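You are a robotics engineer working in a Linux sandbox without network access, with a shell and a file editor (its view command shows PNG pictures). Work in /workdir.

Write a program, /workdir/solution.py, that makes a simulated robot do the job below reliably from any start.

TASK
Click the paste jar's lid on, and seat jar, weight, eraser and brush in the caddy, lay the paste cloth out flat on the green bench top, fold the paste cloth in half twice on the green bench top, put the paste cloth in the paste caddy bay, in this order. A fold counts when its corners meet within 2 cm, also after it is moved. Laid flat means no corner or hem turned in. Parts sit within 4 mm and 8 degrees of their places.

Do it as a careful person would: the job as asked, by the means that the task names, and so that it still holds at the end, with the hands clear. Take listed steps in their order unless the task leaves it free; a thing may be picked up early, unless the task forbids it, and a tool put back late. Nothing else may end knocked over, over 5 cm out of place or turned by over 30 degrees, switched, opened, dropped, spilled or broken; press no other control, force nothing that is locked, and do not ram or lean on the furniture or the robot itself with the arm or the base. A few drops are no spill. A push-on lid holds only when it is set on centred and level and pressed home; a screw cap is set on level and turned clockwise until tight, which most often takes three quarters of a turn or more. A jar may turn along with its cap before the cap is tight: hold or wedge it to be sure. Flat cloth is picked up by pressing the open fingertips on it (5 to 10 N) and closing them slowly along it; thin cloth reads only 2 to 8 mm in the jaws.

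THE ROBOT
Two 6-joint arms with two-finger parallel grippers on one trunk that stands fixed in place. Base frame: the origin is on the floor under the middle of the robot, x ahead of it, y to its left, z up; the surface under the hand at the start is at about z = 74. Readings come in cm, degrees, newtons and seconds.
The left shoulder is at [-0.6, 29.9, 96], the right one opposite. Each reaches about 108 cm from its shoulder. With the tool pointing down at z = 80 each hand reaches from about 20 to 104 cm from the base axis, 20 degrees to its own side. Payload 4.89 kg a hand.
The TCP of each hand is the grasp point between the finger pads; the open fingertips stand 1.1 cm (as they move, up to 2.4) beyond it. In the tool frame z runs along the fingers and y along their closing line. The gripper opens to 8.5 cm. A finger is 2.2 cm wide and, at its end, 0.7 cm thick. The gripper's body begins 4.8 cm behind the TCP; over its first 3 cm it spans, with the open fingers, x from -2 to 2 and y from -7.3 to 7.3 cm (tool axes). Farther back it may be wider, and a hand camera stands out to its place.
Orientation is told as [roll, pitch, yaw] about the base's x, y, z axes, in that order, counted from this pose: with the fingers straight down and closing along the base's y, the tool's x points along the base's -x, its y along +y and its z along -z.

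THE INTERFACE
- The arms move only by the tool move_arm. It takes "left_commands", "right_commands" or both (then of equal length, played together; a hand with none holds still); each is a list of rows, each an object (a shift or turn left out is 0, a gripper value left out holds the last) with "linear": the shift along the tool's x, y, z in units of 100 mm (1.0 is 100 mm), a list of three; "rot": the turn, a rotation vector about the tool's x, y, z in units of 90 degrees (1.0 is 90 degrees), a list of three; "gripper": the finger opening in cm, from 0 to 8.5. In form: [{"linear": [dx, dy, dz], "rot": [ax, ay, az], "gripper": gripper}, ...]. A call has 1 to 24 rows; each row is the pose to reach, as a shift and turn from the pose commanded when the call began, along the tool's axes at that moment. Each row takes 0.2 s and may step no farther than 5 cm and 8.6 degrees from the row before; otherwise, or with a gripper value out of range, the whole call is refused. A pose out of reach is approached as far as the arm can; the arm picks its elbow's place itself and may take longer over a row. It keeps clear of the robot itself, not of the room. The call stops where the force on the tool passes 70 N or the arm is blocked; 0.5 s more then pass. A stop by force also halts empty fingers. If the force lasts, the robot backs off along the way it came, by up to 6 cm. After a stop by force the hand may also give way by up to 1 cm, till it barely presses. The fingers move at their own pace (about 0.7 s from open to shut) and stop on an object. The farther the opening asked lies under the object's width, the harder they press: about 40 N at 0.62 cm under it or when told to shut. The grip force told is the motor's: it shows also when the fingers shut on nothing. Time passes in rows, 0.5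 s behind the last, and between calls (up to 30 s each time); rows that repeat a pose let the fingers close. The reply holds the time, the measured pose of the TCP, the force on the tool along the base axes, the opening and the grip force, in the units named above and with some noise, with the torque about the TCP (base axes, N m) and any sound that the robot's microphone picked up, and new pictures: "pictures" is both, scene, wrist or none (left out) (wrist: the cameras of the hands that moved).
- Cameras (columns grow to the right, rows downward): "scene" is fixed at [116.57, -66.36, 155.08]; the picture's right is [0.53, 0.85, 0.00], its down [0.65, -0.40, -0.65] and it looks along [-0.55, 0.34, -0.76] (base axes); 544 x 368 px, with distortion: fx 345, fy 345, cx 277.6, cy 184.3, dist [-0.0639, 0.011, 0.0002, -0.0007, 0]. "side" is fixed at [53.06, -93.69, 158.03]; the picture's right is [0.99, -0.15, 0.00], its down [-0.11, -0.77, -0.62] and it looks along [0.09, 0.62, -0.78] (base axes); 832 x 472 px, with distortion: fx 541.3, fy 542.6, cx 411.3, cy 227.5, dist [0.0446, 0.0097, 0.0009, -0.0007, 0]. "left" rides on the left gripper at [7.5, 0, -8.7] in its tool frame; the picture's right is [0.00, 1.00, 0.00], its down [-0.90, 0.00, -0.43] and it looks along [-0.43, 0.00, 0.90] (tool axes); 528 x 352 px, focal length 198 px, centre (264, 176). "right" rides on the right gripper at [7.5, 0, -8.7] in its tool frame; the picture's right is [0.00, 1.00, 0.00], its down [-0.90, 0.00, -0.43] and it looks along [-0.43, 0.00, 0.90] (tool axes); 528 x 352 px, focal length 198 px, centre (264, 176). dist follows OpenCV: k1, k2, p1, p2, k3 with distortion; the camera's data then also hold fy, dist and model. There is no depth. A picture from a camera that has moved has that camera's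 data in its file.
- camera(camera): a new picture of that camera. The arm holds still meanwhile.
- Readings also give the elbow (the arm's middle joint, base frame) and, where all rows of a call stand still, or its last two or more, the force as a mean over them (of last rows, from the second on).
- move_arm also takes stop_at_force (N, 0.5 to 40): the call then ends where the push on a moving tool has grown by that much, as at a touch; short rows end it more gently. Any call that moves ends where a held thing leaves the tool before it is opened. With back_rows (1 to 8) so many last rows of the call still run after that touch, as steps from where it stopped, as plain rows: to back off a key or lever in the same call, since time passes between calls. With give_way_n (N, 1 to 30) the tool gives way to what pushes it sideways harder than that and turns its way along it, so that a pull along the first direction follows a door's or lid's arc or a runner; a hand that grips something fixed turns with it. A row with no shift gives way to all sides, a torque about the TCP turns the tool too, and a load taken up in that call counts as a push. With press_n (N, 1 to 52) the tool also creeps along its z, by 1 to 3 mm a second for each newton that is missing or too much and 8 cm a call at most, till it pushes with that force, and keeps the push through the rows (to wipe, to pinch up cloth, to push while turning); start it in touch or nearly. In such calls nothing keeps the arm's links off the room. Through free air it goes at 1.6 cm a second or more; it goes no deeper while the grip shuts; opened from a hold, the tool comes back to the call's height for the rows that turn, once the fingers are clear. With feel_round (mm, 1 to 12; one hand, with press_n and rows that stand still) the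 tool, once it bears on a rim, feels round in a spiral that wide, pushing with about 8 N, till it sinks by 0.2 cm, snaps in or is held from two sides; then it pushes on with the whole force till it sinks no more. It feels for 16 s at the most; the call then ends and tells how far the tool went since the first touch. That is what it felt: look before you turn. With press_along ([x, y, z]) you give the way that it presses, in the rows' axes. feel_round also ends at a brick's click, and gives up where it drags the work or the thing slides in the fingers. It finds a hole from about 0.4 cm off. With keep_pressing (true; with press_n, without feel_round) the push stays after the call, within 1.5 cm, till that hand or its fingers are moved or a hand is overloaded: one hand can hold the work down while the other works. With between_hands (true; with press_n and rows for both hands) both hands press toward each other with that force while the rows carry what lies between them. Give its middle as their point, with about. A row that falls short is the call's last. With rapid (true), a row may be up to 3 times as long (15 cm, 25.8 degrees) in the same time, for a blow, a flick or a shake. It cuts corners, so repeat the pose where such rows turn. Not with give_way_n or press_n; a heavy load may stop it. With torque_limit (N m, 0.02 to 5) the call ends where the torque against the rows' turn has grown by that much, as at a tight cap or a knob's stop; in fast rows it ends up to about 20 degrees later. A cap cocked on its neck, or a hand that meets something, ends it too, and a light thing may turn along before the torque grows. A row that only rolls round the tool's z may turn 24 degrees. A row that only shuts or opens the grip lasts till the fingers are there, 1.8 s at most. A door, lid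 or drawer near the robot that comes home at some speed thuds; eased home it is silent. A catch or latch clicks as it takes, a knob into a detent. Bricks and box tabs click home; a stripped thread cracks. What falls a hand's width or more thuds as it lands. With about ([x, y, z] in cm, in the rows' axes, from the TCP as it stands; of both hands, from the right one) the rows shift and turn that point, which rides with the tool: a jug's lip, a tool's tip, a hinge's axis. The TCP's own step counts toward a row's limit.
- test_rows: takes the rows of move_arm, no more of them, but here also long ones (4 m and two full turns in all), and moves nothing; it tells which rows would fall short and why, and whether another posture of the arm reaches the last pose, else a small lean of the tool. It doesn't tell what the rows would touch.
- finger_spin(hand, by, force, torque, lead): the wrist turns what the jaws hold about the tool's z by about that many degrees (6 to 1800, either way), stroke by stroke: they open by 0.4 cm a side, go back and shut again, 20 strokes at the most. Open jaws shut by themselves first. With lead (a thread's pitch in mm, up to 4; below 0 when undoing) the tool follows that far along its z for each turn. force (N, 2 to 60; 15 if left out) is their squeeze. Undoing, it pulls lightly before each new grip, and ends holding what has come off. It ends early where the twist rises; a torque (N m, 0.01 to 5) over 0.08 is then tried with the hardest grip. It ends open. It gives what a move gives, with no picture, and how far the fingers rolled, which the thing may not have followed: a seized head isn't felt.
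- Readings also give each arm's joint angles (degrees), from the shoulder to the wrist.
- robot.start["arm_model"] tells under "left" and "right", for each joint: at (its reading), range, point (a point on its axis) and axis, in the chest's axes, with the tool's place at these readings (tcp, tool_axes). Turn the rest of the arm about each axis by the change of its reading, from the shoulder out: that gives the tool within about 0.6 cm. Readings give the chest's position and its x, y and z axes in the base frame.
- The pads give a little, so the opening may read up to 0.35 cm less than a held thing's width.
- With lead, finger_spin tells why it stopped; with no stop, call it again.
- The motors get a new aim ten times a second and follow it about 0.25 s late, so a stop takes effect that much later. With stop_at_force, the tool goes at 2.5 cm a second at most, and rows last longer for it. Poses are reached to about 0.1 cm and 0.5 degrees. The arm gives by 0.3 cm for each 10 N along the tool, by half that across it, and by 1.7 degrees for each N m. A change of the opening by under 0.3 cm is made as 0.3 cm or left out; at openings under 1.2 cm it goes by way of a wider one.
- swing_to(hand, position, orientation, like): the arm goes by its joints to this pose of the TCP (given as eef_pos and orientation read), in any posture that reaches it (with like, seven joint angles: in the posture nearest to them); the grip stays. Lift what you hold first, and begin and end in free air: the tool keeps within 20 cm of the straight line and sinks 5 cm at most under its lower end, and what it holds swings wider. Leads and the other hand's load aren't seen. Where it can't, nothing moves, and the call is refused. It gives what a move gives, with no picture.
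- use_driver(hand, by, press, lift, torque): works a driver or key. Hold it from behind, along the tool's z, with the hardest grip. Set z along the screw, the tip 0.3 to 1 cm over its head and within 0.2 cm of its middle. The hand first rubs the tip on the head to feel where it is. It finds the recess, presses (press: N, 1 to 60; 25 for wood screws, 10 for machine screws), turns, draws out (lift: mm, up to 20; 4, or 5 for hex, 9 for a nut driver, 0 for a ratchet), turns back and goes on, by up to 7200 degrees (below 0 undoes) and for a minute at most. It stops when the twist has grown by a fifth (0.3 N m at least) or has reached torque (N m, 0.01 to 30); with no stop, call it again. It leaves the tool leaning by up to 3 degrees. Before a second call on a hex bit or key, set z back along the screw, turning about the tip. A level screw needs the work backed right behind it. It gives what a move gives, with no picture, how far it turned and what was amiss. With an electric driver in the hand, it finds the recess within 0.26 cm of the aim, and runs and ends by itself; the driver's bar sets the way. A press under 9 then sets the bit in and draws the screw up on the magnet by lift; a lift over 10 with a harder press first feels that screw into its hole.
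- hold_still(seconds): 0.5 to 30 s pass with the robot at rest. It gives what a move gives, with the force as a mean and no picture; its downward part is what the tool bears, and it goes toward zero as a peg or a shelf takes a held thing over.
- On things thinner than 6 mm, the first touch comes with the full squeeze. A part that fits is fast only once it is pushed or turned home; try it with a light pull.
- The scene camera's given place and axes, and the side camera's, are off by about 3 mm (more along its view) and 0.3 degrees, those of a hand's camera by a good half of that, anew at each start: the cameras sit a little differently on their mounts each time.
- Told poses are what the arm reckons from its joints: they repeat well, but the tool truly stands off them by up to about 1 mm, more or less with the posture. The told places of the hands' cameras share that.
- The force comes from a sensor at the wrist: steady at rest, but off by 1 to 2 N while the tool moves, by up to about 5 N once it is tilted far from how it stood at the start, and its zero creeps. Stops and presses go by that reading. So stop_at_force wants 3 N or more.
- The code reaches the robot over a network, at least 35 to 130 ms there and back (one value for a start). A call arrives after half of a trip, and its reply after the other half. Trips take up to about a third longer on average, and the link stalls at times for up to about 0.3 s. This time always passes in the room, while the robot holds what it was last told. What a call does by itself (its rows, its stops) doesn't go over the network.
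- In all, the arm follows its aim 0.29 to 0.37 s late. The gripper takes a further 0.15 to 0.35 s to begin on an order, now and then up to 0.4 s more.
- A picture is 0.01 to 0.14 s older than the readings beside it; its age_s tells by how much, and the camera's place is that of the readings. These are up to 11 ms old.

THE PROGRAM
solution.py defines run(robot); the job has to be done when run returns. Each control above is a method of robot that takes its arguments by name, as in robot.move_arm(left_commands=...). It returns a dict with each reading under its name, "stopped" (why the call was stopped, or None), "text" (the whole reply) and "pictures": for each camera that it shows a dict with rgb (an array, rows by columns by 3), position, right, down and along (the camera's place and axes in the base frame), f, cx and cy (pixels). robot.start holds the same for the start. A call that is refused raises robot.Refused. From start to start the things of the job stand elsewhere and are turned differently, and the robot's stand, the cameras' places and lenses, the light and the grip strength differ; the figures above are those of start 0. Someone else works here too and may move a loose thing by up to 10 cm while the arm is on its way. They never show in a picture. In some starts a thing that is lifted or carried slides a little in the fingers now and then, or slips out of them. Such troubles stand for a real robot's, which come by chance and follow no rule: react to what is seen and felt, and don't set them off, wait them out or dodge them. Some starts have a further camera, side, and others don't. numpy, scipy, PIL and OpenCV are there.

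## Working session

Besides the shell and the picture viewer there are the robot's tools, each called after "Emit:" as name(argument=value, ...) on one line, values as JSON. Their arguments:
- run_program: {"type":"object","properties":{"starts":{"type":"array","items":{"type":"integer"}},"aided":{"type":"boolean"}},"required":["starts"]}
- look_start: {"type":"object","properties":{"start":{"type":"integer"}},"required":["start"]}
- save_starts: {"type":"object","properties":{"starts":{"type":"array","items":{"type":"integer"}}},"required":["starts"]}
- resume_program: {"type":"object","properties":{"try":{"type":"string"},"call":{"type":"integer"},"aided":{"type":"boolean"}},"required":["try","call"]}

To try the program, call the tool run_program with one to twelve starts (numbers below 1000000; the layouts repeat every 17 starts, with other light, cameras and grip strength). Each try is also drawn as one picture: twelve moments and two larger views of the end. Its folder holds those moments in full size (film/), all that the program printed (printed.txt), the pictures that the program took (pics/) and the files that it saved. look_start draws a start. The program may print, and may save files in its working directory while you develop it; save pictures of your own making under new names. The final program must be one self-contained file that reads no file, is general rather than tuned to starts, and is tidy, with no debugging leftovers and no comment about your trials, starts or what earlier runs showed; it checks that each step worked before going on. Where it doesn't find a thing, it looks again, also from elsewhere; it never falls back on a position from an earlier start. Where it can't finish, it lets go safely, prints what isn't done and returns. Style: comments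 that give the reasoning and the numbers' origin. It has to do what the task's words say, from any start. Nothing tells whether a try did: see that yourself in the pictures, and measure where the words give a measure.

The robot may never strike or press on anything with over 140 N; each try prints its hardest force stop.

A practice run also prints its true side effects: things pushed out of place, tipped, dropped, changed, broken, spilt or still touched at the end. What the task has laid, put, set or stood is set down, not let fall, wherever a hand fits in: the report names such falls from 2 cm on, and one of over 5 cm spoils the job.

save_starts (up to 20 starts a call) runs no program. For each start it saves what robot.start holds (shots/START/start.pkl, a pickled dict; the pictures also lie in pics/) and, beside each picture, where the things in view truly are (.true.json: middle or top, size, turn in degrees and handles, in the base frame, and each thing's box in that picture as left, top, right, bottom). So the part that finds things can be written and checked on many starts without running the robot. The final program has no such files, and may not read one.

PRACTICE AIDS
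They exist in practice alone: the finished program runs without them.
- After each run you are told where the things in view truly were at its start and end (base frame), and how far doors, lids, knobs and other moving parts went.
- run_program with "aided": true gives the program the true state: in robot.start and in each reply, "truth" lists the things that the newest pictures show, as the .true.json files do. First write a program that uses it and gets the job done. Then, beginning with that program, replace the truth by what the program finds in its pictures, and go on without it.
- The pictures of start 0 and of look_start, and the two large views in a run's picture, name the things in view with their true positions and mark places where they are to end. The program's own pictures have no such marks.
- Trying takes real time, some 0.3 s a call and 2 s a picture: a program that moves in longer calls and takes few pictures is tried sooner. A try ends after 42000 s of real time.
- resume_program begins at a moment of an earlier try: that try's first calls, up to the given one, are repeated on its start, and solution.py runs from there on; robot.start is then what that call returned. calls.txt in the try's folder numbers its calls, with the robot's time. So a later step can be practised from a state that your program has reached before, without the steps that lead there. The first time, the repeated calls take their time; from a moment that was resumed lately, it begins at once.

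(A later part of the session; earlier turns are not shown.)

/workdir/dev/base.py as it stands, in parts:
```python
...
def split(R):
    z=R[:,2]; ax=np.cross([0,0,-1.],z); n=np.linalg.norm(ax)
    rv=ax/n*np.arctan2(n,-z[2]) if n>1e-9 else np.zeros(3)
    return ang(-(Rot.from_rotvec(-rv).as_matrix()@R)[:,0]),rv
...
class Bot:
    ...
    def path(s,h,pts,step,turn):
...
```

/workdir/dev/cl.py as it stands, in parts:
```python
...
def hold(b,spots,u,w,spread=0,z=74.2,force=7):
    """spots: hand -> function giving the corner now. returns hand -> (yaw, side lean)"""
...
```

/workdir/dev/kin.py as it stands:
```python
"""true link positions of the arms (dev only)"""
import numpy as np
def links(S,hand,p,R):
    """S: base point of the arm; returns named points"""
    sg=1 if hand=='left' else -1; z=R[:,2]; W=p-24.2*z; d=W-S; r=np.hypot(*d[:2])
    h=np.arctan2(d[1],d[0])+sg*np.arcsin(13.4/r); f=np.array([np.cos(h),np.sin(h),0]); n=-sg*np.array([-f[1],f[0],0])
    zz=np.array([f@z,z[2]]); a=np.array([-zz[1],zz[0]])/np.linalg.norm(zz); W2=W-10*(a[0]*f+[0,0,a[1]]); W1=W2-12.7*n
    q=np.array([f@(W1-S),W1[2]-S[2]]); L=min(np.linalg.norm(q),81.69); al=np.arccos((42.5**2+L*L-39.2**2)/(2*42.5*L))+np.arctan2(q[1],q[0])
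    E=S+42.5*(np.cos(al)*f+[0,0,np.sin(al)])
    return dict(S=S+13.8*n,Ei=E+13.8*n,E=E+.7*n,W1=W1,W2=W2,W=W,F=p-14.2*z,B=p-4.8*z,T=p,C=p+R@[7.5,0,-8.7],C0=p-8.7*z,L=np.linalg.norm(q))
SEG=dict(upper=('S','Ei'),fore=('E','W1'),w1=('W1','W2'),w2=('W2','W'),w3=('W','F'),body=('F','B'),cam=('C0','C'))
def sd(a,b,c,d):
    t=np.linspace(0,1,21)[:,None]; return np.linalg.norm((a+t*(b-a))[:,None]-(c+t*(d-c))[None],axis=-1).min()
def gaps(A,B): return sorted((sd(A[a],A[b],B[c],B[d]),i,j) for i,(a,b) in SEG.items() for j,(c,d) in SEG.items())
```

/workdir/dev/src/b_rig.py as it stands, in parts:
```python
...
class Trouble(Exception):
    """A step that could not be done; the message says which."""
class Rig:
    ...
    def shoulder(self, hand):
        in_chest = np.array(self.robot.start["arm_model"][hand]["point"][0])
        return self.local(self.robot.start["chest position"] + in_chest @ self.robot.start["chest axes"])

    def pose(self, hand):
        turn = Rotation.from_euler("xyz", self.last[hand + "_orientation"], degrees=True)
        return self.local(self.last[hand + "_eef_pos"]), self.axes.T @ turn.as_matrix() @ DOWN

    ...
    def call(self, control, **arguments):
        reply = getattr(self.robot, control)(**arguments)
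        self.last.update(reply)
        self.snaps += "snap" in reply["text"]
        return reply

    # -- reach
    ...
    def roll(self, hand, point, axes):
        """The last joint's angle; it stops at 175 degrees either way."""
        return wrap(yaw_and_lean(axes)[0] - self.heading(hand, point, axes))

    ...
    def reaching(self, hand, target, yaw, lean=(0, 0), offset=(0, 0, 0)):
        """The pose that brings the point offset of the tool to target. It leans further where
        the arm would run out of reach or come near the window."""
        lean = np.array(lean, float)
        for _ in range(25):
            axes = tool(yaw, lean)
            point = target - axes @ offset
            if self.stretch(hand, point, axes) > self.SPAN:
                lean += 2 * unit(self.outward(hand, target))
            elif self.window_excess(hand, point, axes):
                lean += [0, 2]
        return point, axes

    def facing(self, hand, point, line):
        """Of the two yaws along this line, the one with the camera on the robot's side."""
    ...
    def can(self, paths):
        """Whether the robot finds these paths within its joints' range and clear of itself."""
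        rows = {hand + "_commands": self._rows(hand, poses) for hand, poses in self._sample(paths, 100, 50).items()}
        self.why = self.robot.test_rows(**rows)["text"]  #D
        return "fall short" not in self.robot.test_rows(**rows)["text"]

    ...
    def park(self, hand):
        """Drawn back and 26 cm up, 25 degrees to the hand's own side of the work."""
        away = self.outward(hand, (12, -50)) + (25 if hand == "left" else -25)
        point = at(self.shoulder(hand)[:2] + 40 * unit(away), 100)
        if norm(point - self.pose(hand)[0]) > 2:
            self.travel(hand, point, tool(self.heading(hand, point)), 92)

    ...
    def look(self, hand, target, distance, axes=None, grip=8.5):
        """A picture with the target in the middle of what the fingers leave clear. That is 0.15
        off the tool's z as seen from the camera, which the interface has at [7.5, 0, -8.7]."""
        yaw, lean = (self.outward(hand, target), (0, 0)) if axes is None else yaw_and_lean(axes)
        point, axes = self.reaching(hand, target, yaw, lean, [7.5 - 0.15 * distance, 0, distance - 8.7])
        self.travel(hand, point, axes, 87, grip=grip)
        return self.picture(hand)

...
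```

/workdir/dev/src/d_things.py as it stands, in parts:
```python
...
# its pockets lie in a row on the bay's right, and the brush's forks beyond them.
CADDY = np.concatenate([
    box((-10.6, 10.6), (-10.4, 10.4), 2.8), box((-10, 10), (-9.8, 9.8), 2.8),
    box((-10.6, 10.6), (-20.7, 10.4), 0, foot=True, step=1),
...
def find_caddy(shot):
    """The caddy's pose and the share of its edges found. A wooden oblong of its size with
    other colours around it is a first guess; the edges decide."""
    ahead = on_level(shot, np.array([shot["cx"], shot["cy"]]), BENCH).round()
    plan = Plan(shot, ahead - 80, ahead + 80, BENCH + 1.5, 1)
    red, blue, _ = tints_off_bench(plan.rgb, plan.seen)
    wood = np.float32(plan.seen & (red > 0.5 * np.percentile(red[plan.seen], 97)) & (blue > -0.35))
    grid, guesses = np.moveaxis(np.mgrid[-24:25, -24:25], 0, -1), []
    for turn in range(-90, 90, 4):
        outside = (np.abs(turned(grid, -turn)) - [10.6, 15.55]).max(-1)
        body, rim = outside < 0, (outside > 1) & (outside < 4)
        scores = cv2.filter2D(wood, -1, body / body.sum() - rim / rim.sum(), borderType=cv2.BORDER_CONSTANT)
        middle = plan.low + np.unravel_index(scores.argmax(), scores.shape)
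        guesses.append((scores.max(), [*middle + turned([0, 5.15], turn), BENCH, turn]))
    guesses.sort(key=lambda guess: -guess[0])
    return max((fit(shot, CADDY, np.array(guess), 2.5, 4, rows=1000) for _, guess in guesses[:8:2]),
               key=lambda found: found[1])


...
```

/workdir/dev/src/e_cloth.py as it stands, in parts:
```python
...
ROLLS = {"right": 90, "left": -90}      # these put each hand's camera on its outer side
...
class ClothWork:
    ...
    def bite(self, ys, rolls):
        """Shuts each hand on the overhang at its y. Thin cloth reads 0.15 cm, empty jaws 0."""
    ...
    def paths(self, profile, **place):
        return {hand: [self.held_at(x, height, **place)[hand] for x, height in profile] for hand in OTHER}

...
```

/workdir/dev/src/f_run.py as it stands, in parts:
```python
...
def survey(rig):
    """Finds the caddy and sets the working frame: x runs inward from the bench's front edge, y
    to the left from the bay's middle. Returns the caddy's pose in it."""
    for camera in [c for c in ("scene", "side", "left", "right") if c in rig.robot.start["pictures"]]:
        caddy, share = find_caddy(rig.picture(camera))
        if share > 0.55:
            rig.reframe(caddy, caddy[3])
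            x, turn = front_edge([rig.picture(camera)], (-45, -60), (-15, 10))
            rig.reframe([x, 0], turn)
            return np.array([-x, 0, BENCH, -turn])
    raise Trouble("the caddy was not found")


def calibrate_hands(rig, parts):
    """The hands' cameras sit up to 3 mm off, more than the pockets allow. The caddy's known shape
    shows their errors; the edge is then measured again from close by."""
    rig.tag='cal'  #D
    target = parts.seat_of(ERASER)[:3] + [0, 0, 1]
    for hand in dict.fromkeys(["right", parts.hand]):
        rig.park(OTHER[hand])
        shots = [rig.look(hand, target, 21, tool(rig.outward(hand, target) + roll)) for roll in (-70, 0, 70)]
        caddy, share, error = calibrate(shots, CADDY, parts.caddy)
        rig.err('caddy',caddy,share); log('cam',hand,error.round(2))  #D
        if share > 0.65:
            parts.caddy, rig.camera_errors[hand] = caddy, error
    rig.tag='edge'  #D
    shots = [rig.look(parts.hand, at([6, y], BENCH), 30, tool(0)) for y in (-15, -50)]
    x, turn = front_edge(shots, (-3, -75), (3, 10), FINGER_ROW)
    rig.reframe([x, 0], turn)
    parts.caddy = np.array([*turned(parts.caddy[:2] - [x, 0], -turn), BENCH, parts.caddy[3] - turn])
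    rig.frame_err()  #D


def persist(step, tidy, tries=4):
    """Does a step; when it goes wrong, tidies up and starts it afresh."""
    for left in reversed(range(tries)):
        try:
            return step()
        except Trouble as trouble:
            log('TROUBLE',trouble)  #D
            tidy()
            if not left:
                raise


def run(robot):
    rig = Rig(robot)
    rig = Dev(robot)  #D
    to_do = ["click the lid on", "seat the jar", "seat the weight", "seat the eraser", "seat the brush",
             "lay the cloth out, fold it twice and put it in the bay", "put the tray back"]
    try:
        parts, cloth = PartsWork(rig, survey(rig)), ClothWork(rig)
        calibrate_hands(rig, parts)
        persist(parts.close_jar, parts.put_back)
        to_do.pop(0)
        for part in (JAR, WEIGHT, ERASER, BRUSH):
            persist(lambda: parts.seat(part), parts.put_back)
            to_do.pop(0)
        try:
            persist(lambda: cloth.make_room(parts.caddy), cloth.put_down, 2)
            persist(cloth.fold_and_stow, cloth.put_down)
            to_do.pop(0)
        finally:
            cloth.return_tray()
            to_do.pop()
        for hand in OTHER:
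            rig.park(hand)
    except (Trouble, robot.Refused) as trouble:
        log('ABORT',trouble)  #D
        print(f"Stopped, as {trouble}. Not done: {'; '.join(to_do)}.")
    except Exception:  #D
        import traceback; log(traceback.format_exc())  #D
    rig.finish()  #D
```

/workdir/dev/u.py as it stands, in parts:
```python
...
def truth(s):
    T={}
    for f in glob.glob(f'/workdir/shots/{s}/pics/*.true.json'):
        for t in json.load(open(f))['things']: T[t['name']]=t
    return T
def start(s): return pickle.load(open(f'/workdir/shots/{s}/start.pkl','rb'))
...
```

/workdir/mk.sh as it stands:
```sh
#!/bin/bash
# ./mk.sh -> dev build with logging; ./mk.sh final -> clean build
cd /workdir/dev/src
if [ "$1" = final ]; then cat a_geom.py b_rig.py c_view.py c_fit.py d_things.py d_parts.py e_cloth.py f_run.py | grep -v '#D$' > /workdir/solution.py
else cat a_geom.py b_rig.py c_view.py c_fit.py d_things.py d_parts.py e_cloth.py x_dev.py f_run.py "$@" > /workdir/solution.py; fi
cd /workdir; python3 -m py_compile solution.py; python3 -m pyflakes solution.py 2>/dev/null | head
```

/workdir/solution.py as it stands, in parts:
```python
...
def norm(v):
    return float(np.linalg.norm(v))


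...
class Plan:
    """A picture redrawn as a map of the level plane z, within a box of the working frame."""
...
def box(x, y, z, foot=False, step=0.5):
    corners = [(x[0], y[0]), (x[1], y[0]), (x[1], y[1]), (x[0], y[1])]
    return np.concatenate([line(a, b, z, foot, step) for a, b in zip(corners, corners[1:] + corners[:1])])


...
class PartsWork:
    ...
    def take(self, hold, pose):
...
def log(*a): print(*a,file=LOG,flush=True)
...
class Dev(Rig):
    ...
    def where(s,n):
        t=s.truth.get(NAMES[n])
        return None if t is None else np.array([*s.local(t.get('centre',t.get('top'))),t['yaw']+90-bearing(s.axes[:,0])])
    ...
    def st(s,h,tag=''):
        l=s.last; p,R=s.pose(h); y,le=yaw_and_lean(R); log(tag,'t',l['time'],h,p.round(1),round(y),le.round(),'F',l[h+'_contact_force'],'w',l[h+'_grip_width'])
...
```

```bash
cd /workdir; cat dev/src/e_cloth.py
```

```text
# ---------------------------------------------------------------- the cloth

SIDE = 25.0         # the cloth's edge, measured
OVERHANG = 2.3      # enough for the pads, and little enough that a hem doesn't droop
MARGIN = 1.5        # from a corner to the middle of the 2.2 cm wide finger
SLANT = 60          # of the fingers from the vertical, so that one of them gets under a hem
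TUG = 0.55          # how far the lower finger takes a hem along as it is drawn out
ROLLS = {"right": 90, "left": -90}      # these put each hand's camera on its outer side


def straight_side(outline, outward, within=30):
    """The ends, anticlockwise, of the longest straight side that faces about this bearing."""
    def rim(facing):
        out = outline @ unit(facing)
        return outline[out > out.max() - 0.7]

    facing = max(np.arange(outward - within, outward + within + 0.1), key=lambda a: len(rim(a)) - np.std(rim(a) @ unit(a)))
    out, along = turned(rim(facing), -facing).T
    ends = np.array([along.min(), along.max()])
    return turned(np.stack([np.polyval(np.polyfit(along, out, 1), ends), ends], -1), facing)


def length(side):
    return norm(side[1] - side[0])


def lacking(outline):
    """How far the outline stays, at the worst, inside the flat cloth's square that fits it best."""
    points = np.float32(outline)
    centre, _, angle = cv2.minAreaRect(points)
    corners = [centre + turned([SIDE / 2, SIDE / 2], angle + a) for a in range(0, 360, 90)]
    rim = [a + s * (b - a) for a, b in zip(corners, np.roll(corners, 1, 0)) for s in np.arange(0, 1, 0.1)]
    return -min(cv2.pointPolygonTest(points, tuple(p), True) for p in rim)


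def extent(outline):
    """The shorter and the longer side of the smallest oblong around an outline."""
    return np.sort(cv2.minAreaRect(np.float32(outline))[1])


def slanted(tip, aim, roll, slant=SLANT):
    """The pose with shut fingertips at tip, pointing along the bearing aim. At a roll of 90 or
    -90 the jaws close in an upright plane."""
    axes = tool(aim + roll, slant * unit(aim))
    return tip - tip_length(0) * axes[:, 2], axes


def at_edge(y, aim):
    """Where the fingertips go to take an overhang at y: the pads' nearer corner just short of
    the bench, their middle at the cloth's height."""
    return at([-1.1 * abs(unit(aim)[1]), y + unit(aim)[1]], BENCH + 0.3)


class ClothWork:
    """Flattening, folding and stowing. A hem is slid out over the bench's front edge and taken
    with one finger under it and one on top: unlike a pinch, that leaves no ridge and keeps the
    layers as they lie. The right hand does all that needs only one."""

    def __init__(self, rig):
        self.rig = rig
        self.caddy = self.tray = self.tray_home = None
        self.y = None                   # the middle of the stretch of bench that is worked on
        self.aims, self.tips = {}, {}   # of the hands that hold a hem, as they took it

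    # -- seeing

    def outline(self, around, distance=36, in_tray=False):
        """The cloth's outline, from a picture taken over it. It is sought along the bench if it
        isn't where it is expected."""
        self.rig.park("left")
        places = [np.array(place, float) for place in (around, (14, -35), (32, -35), (14, -65), (14, -5), (32, -5))]
        for place in places:
            for _ in range(3):
                self.shot = self.rig.look("right", at(place, BENCH), distance, tool(0))
                plan = Plan(self.shot, (max(-6, place[0] - 24), place[1] - 30), place + [20, 30], BENCH + (0.6 if in_tray else 0.2))
                mask = cloth_mask(plan, in_tray)
                if mask.sum() < 50 * plan.scale ** 2:
                    break
                outline = plan.outline(mask)
                middle = (outline.min(0) + outline.max(0)) / 2
                if norm(middle - place) < 6:
                    return outline
                place = middle
        raise Trouble("the cloth was not found")

    def lower_corner(self, hand):
        """The corner of the lying half, seen past the fingers that hold the other half."""
        way = 1 if hand == "left" else -1
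        expected = np.array([4.5, self.y + way * SIDE / 2])
        plan = Plan(self.rig.picture(hand), expected - [6, 7], expected + [8, 7], BENCH + 0.2)
        mask = cloth_mask(plan)
        corners = corners_of(plan.outline(mask), 2.2) if mask.any() else []
        return next(((point, wrap(diagonal + way * 45)) for flaw, point, diagonal in corners
                     if flaw < 1.2 and abs(wrap(diagonal + way * 45)) < 15), None)

    # -- the tray

    def shift_tray(self, to_x, cloth):
        """Takes the tray by its front wall, as far from the cloth as can be, and slides it."""
        rig = self.rig
        spots = [self.tray[:2] + turned([-9.85, y], self.tray[3]) for y in (7.5, 0, -7.5)]
        spot = max(spots, key=lambda spot: min(5, -cv2.pointPolygonTest(np.float32(cloth), tuple(spot), True)))
        shift = np.array([to_x - self.tray[0], 0, 0])
        hand = "right"
        yaw = rig.facing(hand, spot, self.tray[3] + 90)
        rig.travel(hand, *rig.level_jaws(hand, at(spot, BENCH + 2.6), yaw, 2.5), 84, grip=2.5)
        rig.shift(hand, [0, 0, -1.7], step=1, stop_at_force=6)
        rig.grip(hand, 0)
        rig.st(hand,'tray')  #D
        if 0.1 < rig.width(hand) < 0.8:
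            rig.shift(hand, shift, step=2)
        rig.grip(hand, 2.5)
        rig.rise(hand, 7)

    def measure_tray(self, near):
        for distance, yaw in ((36, 0), (30, 40), (30, -40)):
            shot = self.rig.look("right", at(near, BENCH), distance, tool(yaw))
            pose, share = fit(shot, TRAY, np.array([*near[:2], BENCH, 0]), 8, 12, rows=1000)
            self.rig.err('tray',pose,share)  #D
            if share > 0.35:
                self.tray = pose
                return
        raise Trouble("the tray was not found")

    def move_tray(self, to_x, cloth):
        for _ in range(4):
            if abs(self.tray[0] - to_x) < 1:
                return
            self.shift_tray(to_x, cloth)
            self.measure_tray([(self.tray[0] + to_x) / 2, self.tray[1]])
        raise Trouble("the tray does not move")

    def make_room(self, caddy):
        """The spread cloth needs 28 cm from the edge. Beside the tray there is that much; where
        the left hand doesn't get there, the tray is pushed back and the place before it is used."""
        rig, self.caddy = self.rig, caddy
        rig.tag='tray'  #D
        cloth = self.outline(caddy[:2] + [0, -35], in_tray=True)
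        self.measure_tray(cloth.mean(0))
        if self.tray_home is None:
            self.tray_home = self.tray
        self.y = self.tray_home[1] - 11.3 - SIDE / 2 - 2.5
        if rig.stretch("left", *slanted(at([24, self.y + SIDE / 2], BENCH + 25), 0, ROLLS["left"])) > rig.SPAN:
            self.y = caddy[1] - 20.7 - SIDE / 2 - 2
            self.move_tray(40.5, cloth)
        log('station',round(self.y,1))  #D

    def return_tray(self):
        if self.tray_home is not None and self.tray is not self.tray_home:
            self.rig.park("left")
            self.measure_tray(self.tray)
            self.move_tray(self.tray_home[0], self.caddy[None, :2])

    # -- opening the heap

    def pinches(self, outline):
        """Places and closing lines for a pinch, the best first: 4 cm in from what looks like a
        corner, else in the heap's middle. The jaws must not come down on or astride a wall."""
        walls = np.concatenate([placed(TRAY, self.tray), placed(CADDY[:80], self.caddy)])[:, :2]
        corners = sorted(corners_of(outline), key=lambda corner: corner[0] + 0.02 * corner[1][0])
        options = [(point + 4 * unit(diagonal - 18), diagonal - 18) for _, point, diagonal in corners]
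        options += [(outline.mean(0), line_of) for line_of in (90, 45, 0)]
        return [(place, line_of) for place, line_of in options if place[0] > 3 and
                (np.abs(turned(walls - place, -line_of)) - [3.3, 1.2]).max(1).min() > 0]

    def pinch(self, place, line_of):
        """Presses the tips, 5 cm apart, on the cloth and shuts them. Returns the hand and its
        yaw, or None where it got nothing."""
        rig = self.rig
        options = []
        for hand in OTHER:
            for yaw in (line_of + 90, line_of - 90):
                pose = rig.level_jaws(hand, at(place, BENCH + 3), yaw, 5)
                hung = rig.reaching(hand, at([-7, self.y], 112), yaw - line_of - 40)
                rolls = abs(rig.roll(hand, *pose)), abs(rig.roll(hand, *hung))
                lean = norm(yaw_and_lean(pose[1])[1])
                options.append((lean + 0.03 * sum(rolls) + 100 * (max(rolls) > 165), hand, yaw, pose))
        _, hand, yaw, pose = min(options, key=lambda option: option[0])
        rig.park(OTHER[hand])
        rig.travel(hand, *pose, 85, grip=5)
        rig.shift(hand, [0, 0, -3.5], step=1, stop_at_force=4)
        rig.press(hand, 8, 2, gripper=0)
        rig.rise(hand, 3)
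        rig.st(hand,'pinch %s'%place.round(1))  #D
        if rig.width(hand) > 0.1:
            return hand, yaw
        rig.grip(hand, 5)

    def drag(self, outline, choice):
        """Hangs the cloth from a corner, out beyond the edge, and draws it up over the edge, which
        combs it open. It hangs 40 degrees askew so that one hem after the other is drawn straight."""
        rig, pinches = self.rig, self.pinches(outline)
        if not pinches:
            raise Trouble("no place to pinch the cloth")
        place, line_of = pinches[choice % len(pinches)]
        pinched = self.pinch(place, line_of)
        if pinched:
            hand, yaw = pinched
            askew, y = yaw - line_of - 40, self.y - 1
            rig.go(hand, rig.reaching(hand, at(place, 95), yaw), rig.reaching(hand, at(place - [6, 0], 112), yaw),
                   rig.reaching(hand, at([-7, y], 112), askew))
            rig.go(hand, *[rig.reaching(hand, at([x, y], BENCH + up), askew) for x, up in ((-7, 5), (2, 4), (24, 3.8))], step=3)
            rig.grip(hand, 3)
            rig.rise(hand, 5)
        return bool(pinched)

    # -- sliding

    def slide(self, place, line_of, *stations):
        """Presses the open fingertips, set along a line, on the cloth and leads them through
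        each (place, turn). The pads hold the cloth better than the bench does."""
        rig, turn = self.rig, stations[-1][1]
        yaw = rig.facing("right", place, line_of + 90 + turn / 2) - turn / 2
        rig.travel("right", at(place, BENCH + 3.2), tool(yaw), BENCH + 9, grip=8.5)
        rig.shift("right", [0, 0, -3], step=1, stop_at_force=3.5)
        height = rig.pose("right")[0][2]
        rig.go("right", *[(at(to, height), tool(yaw + turn)) for to, turn in stations], step=1.2, turn=4, press_n=4)
        rig.rise("right", 6)

    def present(self, side, y, depth, askew=0, dip=False):
        """Slides a side out over the edge, its middle to y, pressing depth behind it. Turned
        askew, only one end stands out. With dip it goes 6 cm farther first: hanging, a turned-in
        corner falls open. The cloth follows the fingers' turn by 95 percent."""
        along = bearing(side[1] - side[0])
        turn = wrap(-90 + askew - along) / 0.95
        to = np.array([length(side) / 2 * abs(unit(askew)[1]) - OVERHANG, y]) + depth * unit(askew)
        self.slide(side.mean(0) + depth * unit(along + 90), along, *[([2.6, y], turn)] * dip, (to, turn))

    def bring_out(self, side, y, depth, askew=0, dip=False):
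        """Presents a side until it lies as wanted, and returns the outline and the side."""
        for _ in range(4):
            self.present(side, y, depth, askew, dip)
            self.rig.tag='out'  #D
            outline = self.outline([1.2 * depth, y], 36 if depth > 7 else 28)
            side, dip = straight_side(outline, 180 + askew, 20), False
            self.rig.cl('out %s'%side.round(1).tolist())  #D
            ends = side[:, 0] if askew == 0 else side[:, 0].min()
            if np.abs(ends + OVERHANG).max() < 0.6:
                return outline, side
        raise Trouble("the cloth does not slide as it should")

    # -- holding a hem

    def bite(self, ys, rolls):
        """Shuts each hand on the overhang at its y. Thin cloth reads 0.15 cm, empty jaws 0."""
        rig, poses = self.rig, {}
        self.tips = {hand: at_edge(y, self.aims[hand]) for hand, y in ys.items()}
        for hand, tip in self.tips.items():
            point, axes = poses[hand] = slanted(tip, self.aims[hand], rolls[hand])
            rig.travel(hand, point - at(4 * unit(self.aims[hand]), 0), axes, BENCH + 12, grip=6)
        rig.move({hand: [pose] for hand, pose in poses.items()}, step=2)
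        rig.grip(ys, 0)
        log('bite',[(h[0],self.aims[h],rig.load(h)[0].round().tolist(),rig.width(h)) for h in ys])  #D
        if min(rig.width(hand) for hand in ys) < 0.1:
            self.let_go()
            raise Trouble("the hem was missed")

    def let_go(self):
        """Opens a little, and draws the lower finger out from under the cloth."""
        rig = self.rig
        rig.grip(self.aims, 1.6)
        rig.move({hand: [(rig.pose(hand)[0] + at(-back * unit(aim), up), None) for back, up in ((3.5, 0.3), (4, 6))]
                  for hand, aim in self.aims.items()}, step=1.5)

    def held_at(self, x, height, y=None, turn=0):
        """The poses that bring the middle between the two hands' fingertips to x, y and height."""
        middle = np.mean(list(self.tips.values()), 0)[:2]
        to = np.array([x, middle[1] if y is None else y])
        return {hand: slanted(at(to + turned(tip[:2] - middle, turn), BENCH + height), self.aims[hand], ROLLS[hand])
                for hand, tip in self.tips.items()}

    def paths(self, profile, **place):
        return {hand: [self.held_at(x, height, **place)[hand] for x, height in profile] for hand in OTHER}

    def take_hem(self, side, dip=False):
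        """Takes a side by both ends. Where the right shoulder stands close, the hands point askew
        to keep the wrists off the robot and off each other: the least aims that do are used."""
        rig = self.rig
        outline, side = self.bring_out(side, self.y, 9.5, dip=dip)
        out = outline[outline[:, 0] < -0.7, 1]
        ys = {"right": out.min() + MARGIN, "left": out.max() - MARGIN}
        for right in range(0, -60, -5):
            for left in (0.5 * right, right, right - 10):
                self.aims = {"right": right, "left": left}
                self.tips = {hand: at_edge(y, self.aims[hand]) for hand, y in ys.items()}
                if rig.gap(self.held_at(0, 0)) > 12.5 and rig.stretch("right", *self.held_at(-5, 10)["right"]) > 15:
                    ok=rig.can(self.paths([(-6, 12), (-8, 3), (0, 0.3), (10, 10), (-6, 26), (-6, 15)])); log('  aims',self.aims,ok or rig.why[:260])  #D
                    if rig.can(self.paths([(-6, 12), (-8, 3), (0, 0.3), (10, 10), (-6, 26), (-6, 15)])):
                        self.bite(ys, ROLLS)
                        return side
        raise Trouble("the two hands cannot get at the hem")

    # -- the steps

    def relay(self, side):
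        """Hangs the cloth from one side and trails it down a shallow ramp toward the robot, so
        that the lower hem grazes the bench instead of rolling under. The ramp starts at 23.7 cm,
        just over the hanging length."""
        rig = self.rig
        self.take_hem(side, dip=length(side) < SIDE - 1.5)
        far = next(x for x in np.arange(25, 0, -0.5)
                   if all(rig.stretch(hand, *pose) < rig.SPAN for hand, pose in self.held_at(x, 25).items()))
        log('far',far)  #D
        rig.move(self.paths([(1, 4), (9, 16), (far, 26)]), step=4)
        rig.move(self.paths([(far, 23.7), (far - 6, 21), (far - 10, 18.3), (far - 17, 11), (min(1, far - 22), 4), (-4, 1)]), step=1.7)
        self.let_go()
        rig.park("left")
        self.slide([8, self.y], 90, ([16.5, self.y], 0))

    def flatten(self):
        """Opens the cloth until its outline is the full square, well inside the bench top."""
        rig, misses = self.rig, 0
        place = self.tray[:2]
        for _ in range(12):
            rig.tag='laid'  #D
            outline = self.outline(place, in_tray=place[0] > 25)
            place, area = outline.mean(0), cv2.contourArea(np.float32(outline)) / SIDE ** 2
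            sides = [straight_side(outline, facing, 22) for facing in (180, -135, 135, -90, 90)]
            side = max(zip(sides, (0, 0, 0.7, 1, 1)), key=lambda pair: min(length(pair[0]), SIDE - 0.5) - pair[1])[0]
            rig.cl('LAID area %.2f lack %.1f sides %s'%(area,lacking(outline),[round(length(s),1) for s in sides]))  #D
            if lacking(outline) < 1 and outline[:, 0].min() > 1.1:
                return outline
            if lacking(outline) < 1:
                self.slide(place - [4, 0], 90, (place + [-2.3 - outline[:, 0].min(), 0], 0))
            elif area > 0.7 and length(side) > 19:
                self.relay(side)
                place = [14, self.y]
            elif self.drag(outline, misses // 2):
                place, misses = [12, self.y], 0
            else:
                misses += 1
        raise Trouble("the cloth does not come flat")

    def lay_half(self):
        """Lifts the held cloth clear, lets it hang before the edge and draws half of it up onto
        the bench. Returns the middle and the turn of the hem that then lies there."""
        rig = self.rig
        for _ in range(3):
            rig.move(self.paths([(2, 8), (-2, 17), (-5, 26), (-5, 19)]), step=3.5)
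            rig.move(self.paths([(7, 18), (16, 14), (17.5, 10.5), (13, 7)]), step=1.7)
            corners = {}
            for stop in ((10, 5.3), (7.5, 4.2)):
                rig.move(self.paths([stop]), step=1.7)
                rig.tag='half'  #D
                corners = {hand: corners.get(hand) or self.lower_corner(hand) for hand in OTHER}
                rig.cl('half %s'%[c and (c[0].round(1).tolist(),round(c[1])) for c in corners.values()])  #D
                if all(corners.values()):
                    hem = corners["left"][0] - corners["right"][0]
                    if abs(norm(hem) - SIDE) < 1.2:
                        return corners["left"][0] - hem / 2, bearing(hem) - 90
                    break
        raise Trouble("the lower half does not lie straight")

    def fold_under(self, outline):
        """The first fold: the held hem comes back over the lower one, so that the cloth needn't
        turn over in the fingers."""
        rig = self.rig
        hem = self.take_hem(straight_side(outline, 180))
        in_hand = np.mean(list(self.tips.values()), 0)[:2] - hem.mean(0)
        slope = wrap(bearing(hem[0] - hem[1]) - 90)
        middle, turn = self.lay_half()
        x, y = middle + in_hand + TUG * unit(np.mean(list(self.aims.values())))
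        rig.move(self.paths([(x + 1.5, 2.6), (x, 1.7)], y=y, turn=turn - slope), step=1)
        rig.note('down')  #D
        self.let_go()
        rig.tag='fold1'  #D
        outline = self.outline([10, self.y], 30)
        rig.cl('FOLD1 %s'%extent(outline).round(1))  #D
        if np.any(np.abs(extent(outline) - [SIDE / 2, SIDE]) > [1.2, 1.7]):
            raise Trouble("the first fold is out of true")
        return outline

    def rolling(self, left, right):
        """The right hand's way from the strip's right end over to its left. It rolls by half a
        turn with the cloth; the bend takes up 1.1 cm, so it goes that much farther."""
        along = (left - right) / norm(left - right)
        aim = bearing(along) - 90
        start = at_edge(right[1] + MARGIN, aim)[:2]
        end = start + (2 * ((left + right) / 2 - start) @ along + 1.1) * along + TUG * unit(aim)
        return aim, [slanted(at(start + share * (end - start), BENCH + height), aim, roll) for share, height, roll in (
            (0, 0.3, -90), (0.03, 3, -80), (0.25, 7.5, -45), (0.5, 9.5, 0), (0.7, 7.5, 45), (0.87, 4.3, 78), (1, 2.1, 90))]

    def fold_over(self, outline):
        """The second fold: the two right corners are taken and rolled over onto the left ones.
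        The strip lies 15 degrees askew, so that only they overhang, and as far to the left as the
        arm needs to keep clear of the robot."""
        rig, askew = self.rig, -15
        for y in np.arange(self.y, 0, 3):
            right = np.array([-OVERHANG, y - SIDE / 2])
            aim, way = self.rolling(right + SIDE * unit(90 + askew), right)
            back = way[0][0] - at(6 * unit(aim), 0) - [0, 1.5, 0]
            if rig.can({"right": [(back + [0, 0, 10], way[0][1]), (back, way[0][1]), *way]}):
                break
            log('  strip',y,rig.why[:200])  #D
        left, right = self.bring_out(straight_side(outline, 180), y, 5.5, askew)[1]
        aim, way = self.rolling(left, right)
        self.aims = {"right": aim}
        self.bite({"right": right[1] + MARGIN}, {"right": -90})
        rig.go("right", *way[1:], step=1.4)
        rig.note('arcend')  #D
        self.let_go()
        rig.tag='fold2'  #D
        outline = self.outline([9, y + 6], 26)
        rig.report('FOLD2 %s'%extent(outline).round(1))  #D
        if extent(outline)[1] > SIDE / 2 + 2:
            raise Trouble("the second fold is out of true")
        return outline

    def stow(self, outline):
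        """The packet is taken where its four corners lie, so that they cannot part, and trailed
        into the bay from its far side, 0.8 cm over the bench."""
        rig, bay = self.rig, self.caddy[:2]
        side = straight_side(outline, 170, 35)
        stack = self.bring_out(side, side[:, 1].mean(), 5, 15)[1][0]
        rig.report('OVER %s'%stack.round(1))  #D
        hand = rig.nearer(bay)
        rig.park(OTHER[hand])
        self.aims = {hand: 0}
        self.bite({hand: stack[1] - MARGIN}, ROLLS)

        def way(origin, steps):
            return [slanted(at(origin + [x, 0], BENCH + height), 0, ROLLS[hand], slant) for x, height, slant in steps]

        over_bay = bay + [0, 3.5]
        rig.go(hand, *way(self.tips[hand][:2], [(1, 4, 55), (5, 12, 45), (10, 20, 40)]), step=2)
        rig.go(hand, *way(over_bay, [(6, 20, 40)]), step=3.5)
        rig.go(hand, *way(over_bay, [(6, 13.8, 40), (3, 10.8, 40), (-2, 5.8, 40), (-3.5, 3, 40)]), step=1.5)
        rig.grip(hand, 2.2)
        point = rig.pose(hand)[0]
        rig.go(hand, (point + [-2.5, 0, 1], None), (point + [-3, 0, 7], None), step=1.5)
        rig.tag='bay'  #D
        plan = Plan(rig.look(hand, at(bay, BENCH), 30), bay - 13, bay + 13, BENCH + 1.2)
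        mask = cloth_mask(plan)
        rig.report('BAY %s'%(extent(plan.outline(mask)).round(1) if mask.any() else None))  #D
        if not mask.any() or np.abs(plan.outline(mask) - bay).max() > 10.3 or extent(plan.outline(mask))[1] > SIDE / 2 + 2.5:
            raise Trouble("the cloth does not lie folded in the bay")

    def put_down(self):
        """Lays whatever is still held on the bench, and takes both hands away."""
        rig = self.rig
        holding = {hand: rig.pose(hand) for hand in OTHER if 0.1 < rig.width(hand) < 1.3}
        if holding:
            middle = np.mean([point for point, _ in holding.values()], 0)
            stops = [at(middle, max(middle[2], 90)), at([15, self.y], max(middle[2], 90)), at([8, self.y], BENCH + 7)]
            rig.move({hand: [rig.within_reach(hand, point + stop - middle, axes) for stop in stops]
                      for hand, (point, axes) in holding.items()}, step=3)
        rig.grip(OTHER, 3)
        rig.rise([hand for hand in OTHER if rig.pose(hand)[0][2] < 88] or "right", 8)
        rig.park("left")

    def fold_and_stow(self):
        self.stow(self.fold_over(self.fold_under(self.flatten())))
```

```bash
cd /workdir; cat dev/fake.py dev/dry.py dev/data.py; ls runs/020_start8 | head -20; sed -n 1,12p runs/020_start8/calls.txt | cut -c1-300
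```

```text
"""kinematic stand-in for the robot, to catch crashes and reach faults before a real run"""
import sys,numpy as np,copy; sys.path.insert(0,'/workdir/dev')
import u
from scipy.spatial.transform import Rotation as Rot
D=np.diag([-1.,1,-1])
class Fake:
    def __init__(s,n):
        s.start=u.start(n); T=u.truth(n)
        if 'drip tray' not in T: o,R=u.bayframe(T); T['drip tray']={'name':'drip tray','centre':list(o+R@[0,-35])+[75],'yaw':T['paste caddy bay']['yaw']}
        s.start['truth']=list(T.values()); s.o=dict(s.start); s.hook=None
    def move_arm(s,**k):
        H=[h for h in('left','right') if k.get(h+'_commands')]; P={h:(np.array(s.o[h+'_eef_pos']),Rot.from_euler('xyz',s.o[h+'_orientation'],degrees=True).as_matrix()@D) for h in H}
        n=len(k[H[0]+'_commands']); f=.4 if 'stop_at_force' in k and np.linalg.norm(k[H[0]+'_commands'][-1].get('linear',[0]))>.2 else 1
        for i in range(n):
            for h in H:
                p,R=P[h]; r=k[h+'_commands'][i]
                s.o[h+'_eef_pos']=p+R@np.array(r.get('linear',[0,0,0]))*10*f
                s.o[h+'_orientation']=Rot.from_matrix(R@Rot.from_rotvec(np.array(r.get('rot',[0,0,0]))*np.pi/2).as_matrix()@D).as_euler('xyz',degrees=True)
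                if 'gripper' in r: s.o[h+'_grip_width']=max(r['gripper'],.3)
            if s.hook:
                for h in H: s.hook(h)
        s.o['time']+=.2*n+.5
        return dict(s.o)
    def camera(s,camera): return dict(s.o)
import os,sys; sys.path.insert(0,'/workdir/dev')
from fake import *
import kin
for n in [int(a) for a in sys.argv[1:]] or (0,4,9,1,10,11):
    os.makedirs('/tmp/x_start%d'%n,exist_ok=True); os.chdir('/tmp/x_start%d'%n); G={}; exec(open('/workdir/solution.py').read(),G); G['DRY']=True
    r=Fake(n); r.o['stopped']=None; r.o['text']=''; r.o['pictures']={c:dict(r.start['pictures']['left']) for c in('left','right','scene')}
    b=G['Dev'](r); G['Trouble']=type('T',(Exception,),{}); mv=r.move_arm; W={}
    def move_arm(**k):
        o=mv(**k); o['stopped']='x' if 'stop_at_force' in k else None; return o
    r.move_arm=move_arm
    def hook(h):
        b.last.update(r.o); p,R=b.pose(h); K={q:kin.links(b.shoulder(q),q,*b.pose(q)) for q in('left','right')}; k=K[h]
        link=(k['W']-k['W2'])/10; roll=np.degrees(np.arctan2(link@R[:,1],-link@R[:,0])); g=kin.gaps(K['left'],K['right'])[0]
        low=min([q[2] for m,q in k.items() if m in('W1','W2','W','C') and q[0]>-6]+[99])
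        for name,v,bad in(('span',k['L'],k['L']>80.8),('short',-k['L'],k['L']<18),('roll',abs(roll),abs(roll)>165),('gap',-g[0],g[0]<13),('low',-low,low<81),('wall',k['W1'][1],k['W1'][1]>10)):
            if bad and v>W.get((b.tag,h,name),[-999])[0]: W[b.tag,h,name]=(round(v,1),p.round().tolist(),g[1:] if name=='gap' else '')
    r.hook=hook; G['job'](b,G['STARTS'].index(n)); print(n,b.shoulder('left')[:2].round(),b.shoulder('right')[:2].round(),'time',round(r.o['time']),'calls',b.ncall)
    for k,v in W.items(): print('  ',*k,*v)
"""pictures with truth in the bench frame (dev only)"""
import sys,glob,pickle,os,numpy as np,cv2
sys.path.insert(0,'/workdir/dev')
from show import grid,chunks
def lib(*names):
    G={'__name__':'__main__'}; exec(''.join(open('/workdir/dev/src/%s.py'%n).read() for n in names),G); del G['__name__']; return G
NAMES={'lid':'jar lid','jar':'paste jar','weight':'brass weight','eraser':'eraser','brush':'paste brush','bay':'paste caddy bay','tray':'drip tray'}
def pic(f):
    p=pickle.load(open(f,'rb')); T=p['truth']; t=T['green bench top']; a=t['yaw']+90; c,s=np.cos(np.radians(a)),np.sin(np.radians(a)); R=np.array([[c,-s,0],[s,c,0],[0,0,1]])
    o=np.array([*t['top'][:2],0])-R@[40,-49.1,0]
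    if '/011_' in f: p['position']=p['position']+[32,0,0]; p['corners']=p['corners']+[32,0,0]
    elif 'frame' in p:
        o2,a2=p['frame']; c,s=np.cos(np.radians(a2)),np.sin(np.radians(a2)); R2=np.array([[c,-s,0],[s,c,0],[0,0,1]])
        p['position']=(o2+R2@p['position']-o)@R
        for k in('right','down','along'): p[k]=(R2@p[k])@R
        if 'corners' in p: p['corners']=(o2+p['corners']@R2.T-o)@R
    else:
        p['position']=p['position']+[1,0,0]; p['corners']=p['corners']+[1,0,0]
    p['T']={k:((np.array(T[n].get('centre',T[n].get('top')))-o)@R,T[n]['yaw']-a+90) for k,n in NAMES.items() if n in T}
    p['name']=f.split('runs/')[1].replace('_start','/').replace('.pkl',''); return p
def pics(tag,runs=('011','017','019','020'),start='*'): return [f for r in runs for f in sorted(glob.glob('/workdir/runs/%s_start%s/p*_%s.pkl'%(r,start,tag)))]
def label(im,t): im=np.ascontiguousarray(im); cv2.putText(im,t,(3,12),0,.4,(0,0,0),3); cv2.putText(im,t,(3,12),0,.4,(255,255,255),1); return im
def overlay(G,p,shape,pose,size=(500,400),z=2.5,rows=195,text=''):
    i=cv2.resize(p['rgb'][:,:,::-1],None,fx=z,fy=z,interpolation=cv2.INTER_CUBIC); U=G['project'](p,G['placed'](G['Edges'](p,rows=rows).visible(shape,pose)[0],pose))*z
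    for u in U: cv2.circle(i,tuple((u-.5).round().astype(int).tolist()),0 if z<2 else 1,(255,0,0) if len(shape)>200 else (0,0,0),-1)
    lo=np.clip((U.min(0)+U.max(0))/2-np.array(size)/2,0,np.array(i.shape[1::-1])-size).astype(int) if len(U) else (0,0); return label(i[lo[1]:lo[1]+size[1],lo[0]:lo[0]+size[0]],p.get('name','')+' '+text)
calls.txt
film
film.png
log.txt
p001_strip.pkl
p002_strip.pkl
p003_over_lid.pkl
p004_set_lid.pkl
p005_over_jar.pkl
p006_set_jar.pkl
p007_over_weight.pkl
p008_set_weight.pkl
p009_over_eraser.pkl
p010_set_eraser.pkl
p011_over_brush.pkl
p012_set_brush.pkl
p013_tray.pkl
p014_tray.pkl
p015_laid.pkl
p016_out.pkl
1 1.9 s move_arm
2 4.1 s move_arm
3 4.2 s camera
4 6.2 s move_arm
5 6.3 s camera
6 8.8 s move_arm
7 8.8 s camera
8 10.5 s move_arm
9 11.8 s move_arm
10 13.9 s move_arm
11 17.4 s move_arm
12 19.0 s move_arm
```

```bash
cd /workdir; python3 - <<'E'
import re
p='dev/src/b_rig.py'; s=open(p).read()
s=s.replace("""                lean += [0, 2]
        return point, axes""","""                lean += [0, 2]
            else:
                break
        return point, axes""")
s=s.replace("""        reply = getattr(self.robot, control)(**arguments)
        self.last.update(reply)""","""        try:
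            reply = getattr(self.robot, control)(**arguments)
        except self.robot.Refused as refusal:
            raise Trouble(f"a move was refused ({refusal})") from refusal
        self.last.update(reply)""")
s=s.replace("""        self.why = self.robot.test_rows(**rows)["text"]  #D
        return "fall short" not in self.robot.test_rows(**rows)["text"]""","""        verdict = self.robot.test_rows(**rows)["text"]
        self.why = verdict  #D
        return "fall short" not in verdict""")
open(p,'w').write(s)
p='dev/src/d_things.py'; s=open(p).read()
s=s.replace("""CADDY = np.concatenate([
    box((-10.6, 10.6), (-10.4, 10.4), 2.8), box""","""BAY_WALL = box((-10.6, 10.6), (-10.4, 10.4), 2.8)
CADDY = np.concatenate([
    BAY_WALL, box""")
open(p,'w').write(s)
p='dev/src/e_cloth.py'; s=open(p).read()
s=s.replace("CADDY[:80]","BAY_WALL").replace("self.shot = self.rig.look","shot = self.rig.look").replace("Plan(self.shot,","Plan(shot,")
s=s.replace("""                    ok=rig.can(self.paths([(-6, 12), (-8, 3), (0, 0.3), (10, 10), (-6, 26), (-6, 15)])); log('  aims',self.aims,ok or rig.why[:260])  #D
                    if rig.can(self.paths([(-6, 12), (-8, 3), (0, 0.3), (10, 10), (-6, 26), (-6, 15)])):
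                        self.bite(ys, ROLLS)
                        return side
""","""                    if rig.can(self.paths([(-6, 12), (-8, 3), (0, 0.3), (10, 10), (-6, 26), (-6, 15)])):
                        self.bite(ys, ROLLS)
                        return side
                    log('  aims',self.aims,rig.why[:260])  #D
""")
open(p,'w').write(s)
p='dev/src/f_run.py'; s=open(p).read()
s=s.replace("except (Trouble, robot.Refused) as trouble","except Trouble as trouble")
open(p,'w').write(s)
E
cat > dev/dry.py <<'E'
"""runs the whole program on a kinematic stand-in with stubbed vision: only to catch Python errors and reach faults"""
import os,sys,copy; sys.path.insert(0,'/workdir/dev')
import numpy as np,u,kin
from scipy.spatial.transform import Rotation as Rot
D=np.diag([-1.,1,-1])
class Fake:
    class Refused(Exception): pass
    def __init__(s,n):
        s.start=u.start(n); T=u.truth(n); s.start['truth']=list(T.values()); s.o=dict(s.start); s.hook=None; s.shut=.15; s.o['stopped']=None; s.o['text']=''
    def move_arm(s,**k):
        H=[h for h in('left','right') if k.get(h+'_commands')]; P={h:(np.array(s.o[h+'_eef_pos']),Rot.from_euler('xyz',s.o[h+'_orientation'],degrees=True).as_matrix()@D) for h in H}
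        n=len(k[H[0]+'_commands']); assert n<=24
        for h in H:
            L=np.array([[0,0,0]]+[r.get('linear',[0,0,0]) for r in k[h+'_commands']])*10; Rr=Rot.from_rotvec(np.array([[0,0,0]]+[r.get('rot',[0,0,0]) for r in k[h+'_commands']])*np.pi/2)
            assert np.linalg.norm(np.diff(L,axis=0),axis=1).max()<5 and np.degrees((Rr[1:]*Rr[:-1].inv()).magnitude()).max()<8.6,'row too long'
        for i in range(n):
            for h in H:
                p,R=P[h]; r=k[h+'_commands'][i]
                s.o[h+'_eef_pos']=p+R@np.array(r.get('linear',[0,0,0]))*10
                s.o[h+'_orientation']=Rot.from_matrix(R@Rot.from_rotvec(np.array(r.get('rot',[0,0,0]))*np.pi/2).as_matrix()@D).as_euler('xyz',degrees=True)
                if 'gripper' in r: s.o[h+'_grip_width']=r['gripper'] or s.shut
            for h in H: s.hook(h)
        s.o['time']+=.2*n+.5; s.o['text']='heard: snap' if k.get('press_n',0)>40 else ''
        return dict(s.o)
    def test_rows(s,**k): assert all(len(v)<=24 for v in k.values()); return {'text':'ok'}
    def camera(s,camera):
        o=dict(s.o); p=dict(s.start['pictures'][camera])
        if camera in('left','right'):
            R=Rot.from_euler('xyz',o[camera+'_orientation'],degrees=True).as_matrix()@D
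            p.update(position=o[camera+'_eef_pos']+R@[7.5,0,-8.7],right=R@[0,1,0],down=R@[-.903,0,-.43],along=R@[-.43,0,.903])
        o['pictures']={camera:p}; return o
for n in [int(a) for a in sys.argv[1:]] or (0,4,7,9,1,10,11):
    os.makedirs('/tmp/x_start%d'%n,exist_ok=True); os.chdir('/tmp/x_start%d'%n); G={}; exec(open('/workdir/solution.py').read(),G)
    r=Fake(n); W={}; B=[]; init=G['Dev'].__init__
    def i2(s,robot): init(s,robot); B.append(s)
    G['Dev'].__init__=i2; G['pickle']=type('P',(),{'dump':staticmethod(lambda *a:None)})
    def hook(h):
        b=B[0]; b.last.update(r.o); p,R=b.pose(h); K={q:kin.links(b.shoulder(q),q,*b.pose(q)) for q in('left','right')}; k=K[h]
        link=(k['W']-k['W2'])/10; roll=np.degrees(np.arctan2(link@R[:,1],-link@R[:,0])); g=kin.gaps(K['left'],K['right'])[0]
        for name,v,bad in(('span',k['L'],k['L']>80.8),('short',-k['L'],k['L']<16),('roll',abs(roll),abs(roll)>170),('gap',-g[0],g[0]<12),('wall',k['W1'][1],k['W1'][1]>17)):
            if bad and v>W.get((b.tag,h,name),[-999])[0]: W[b.tag,h,name]=(round(v,1),p.round().tolist(),g[1:] if name=='gap' else '')
    r.hook=hook
    def find(s,part,near=None):
        w=B[0].where(part.name); w=np.array([12,-20,74,0.]) if w is None else w.copy(); w[2]=74; w[3]=w[3]-90 if part.turns else 0; return .8,w
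    S=G['Sight']; S.find=find; S.shows=lambda *a:True
    fit=G['fit']; G['fit']=lambda shot,shape,pose,*a,**k:fit(shot,shape,pose,*a,**k) if shot.get('dist') is not None else (np.array([TR[0],-35,74,0]) if shape is G['TRAY'] else np.array(pose),.7)
    TR=[32.]; G['calibrate']=lambda shots,shape,pose:(pose,.8,np.zeros(6)); fe=G['front_edge']; G['front_edge']=lambda shots,*a:fe(shots,*a) if len(shots)==1 else (0,0)
    PW=G['PartsWork']; take=PW.take
    def take2(s,hold,pose): r.shut=hold.width; take(s,hold,pose); r.shut=.15
    PW.take=take2
    CW=G['ClothWork']; st=CW.shift_tray
    def st2(s,x,c): st(s,x,c); TR[0]=x
    CW.shift_tray=st2
    def rect(x0,x1,y,w,a=0):
        C=G['turned']([[0,-w/2],[x1-x0,-w/2],[x1-x0,w/2],[0,w/2]],a)+[x0,y]; return np.concatenate([np.linspace(p,q,100) for p,q in zip(C,np.roll(C,-1,0))])
    O=[lambda y:rect(25,39,-35,15),lambda y:rect(25,39,-35,15),lambda y:rect(2,24,y,23),lambda y:rect(-2.3,20,y,23),lambda y:rect(3,28,y,25),lambda y:rect(-2.3,22.7,y,25),lambda y:rect(4,16.5,y,25),lambda y:rect(.93,13.4,y,25,-15),lambda y:rect(2.5,15,y+6,12.5,-15),lambda y:rect(-.7,11.8,y+6,12.5,15)]
    ol=CW.outline; T0=G['Trouble']
    def outline(s,around,distance=36,in_tray=False):
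        s.rig.park('left'); s.rig.look('right',G['at'](around,74),distance,G['tool'](0)); return O.pop(0)(s.y)
    CW.outline=outline; lc=CW.lower_corner
    def lc2(s,h): lc(s,h); return np.array([4.5,s.y+(12.5 if h=='left' else -12.5)]),0
    CW.lower_corner=lc2; G['cloth_mask']=lambda p,*a:(abs(p.x-32)<6)&(abs(p.y)<6)
    G['run'](r); b=B[0]; print(n,b.shoulder('left')[:2].round(),b.shoulder('right')[:2].round(),'time',round(r.o['time']),'calls',b.ncall,'pics',b.n)
    L=open('log.txt').read(); print('  ',*[l for l in L.split('\n') if l[:4] in('TROU','ABOR','stat','far ','bite')],sep=' | ')
    if 'Traceback' in L: print(L[L.index('Traceback'):])
    for k,v in W.items(): print('  ',*k,*v)
E
./mk.sh; time python3 dev/dry.py 0 1
```

```text
0 [-84.  -0.] [-25. -60.] time 335 calls 243 pics 59
   | station -35.2 | bite [('r', -40, [0.0, 0.0, 0.0], 0.15), ('l', -40, [0.0, 0.0, 0.0], 0.15)] | far 20.0 | bite [('r', -40, [0.0, 0.0, 0.0], 0.15), ('l', -20.0, [0.0, 0.0, 0.0], 0.15)] | bite [('r', -15.000000000000014, [0.0, 0.0, 0.0], 0.15)] | bite [('r', 0, [0.0, 0.0, 0.0], 0.15)]
   out left gap -11.9 [-6.0, -22.0, 82.0] ('body', 'w2')
   fold1 left gap -11.8 [1.0, -23.0, 89.0] ('body', 'w2')
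   out right short -8.4 [-5.0, -44.0, 86.0] 
1 [-53.   1.] [-52. -83.] time 322 calls 230 pics 59
   | station -61.3 | bite [('r', 0, [0.0, 0.0, 0.0], 0.15), ('l', 0.0, [0.0, 0.0, 0.0], 0.15)] | far 25.0 | bite [('r', 0, [0.0, 0.0, 0.0], 0.15), ('l', 0.0, [0.0, 0.0, 0.0], 0.15)] | bite [('r', -15.000000000000014, [0.0, 0.0, 0.0], 0.15)] | bite [('l', 0, [0.0, 0.0, 0.0], 0.15)]
real	0m10.304s
user	0m9.563s
sys	0m0.466s
```

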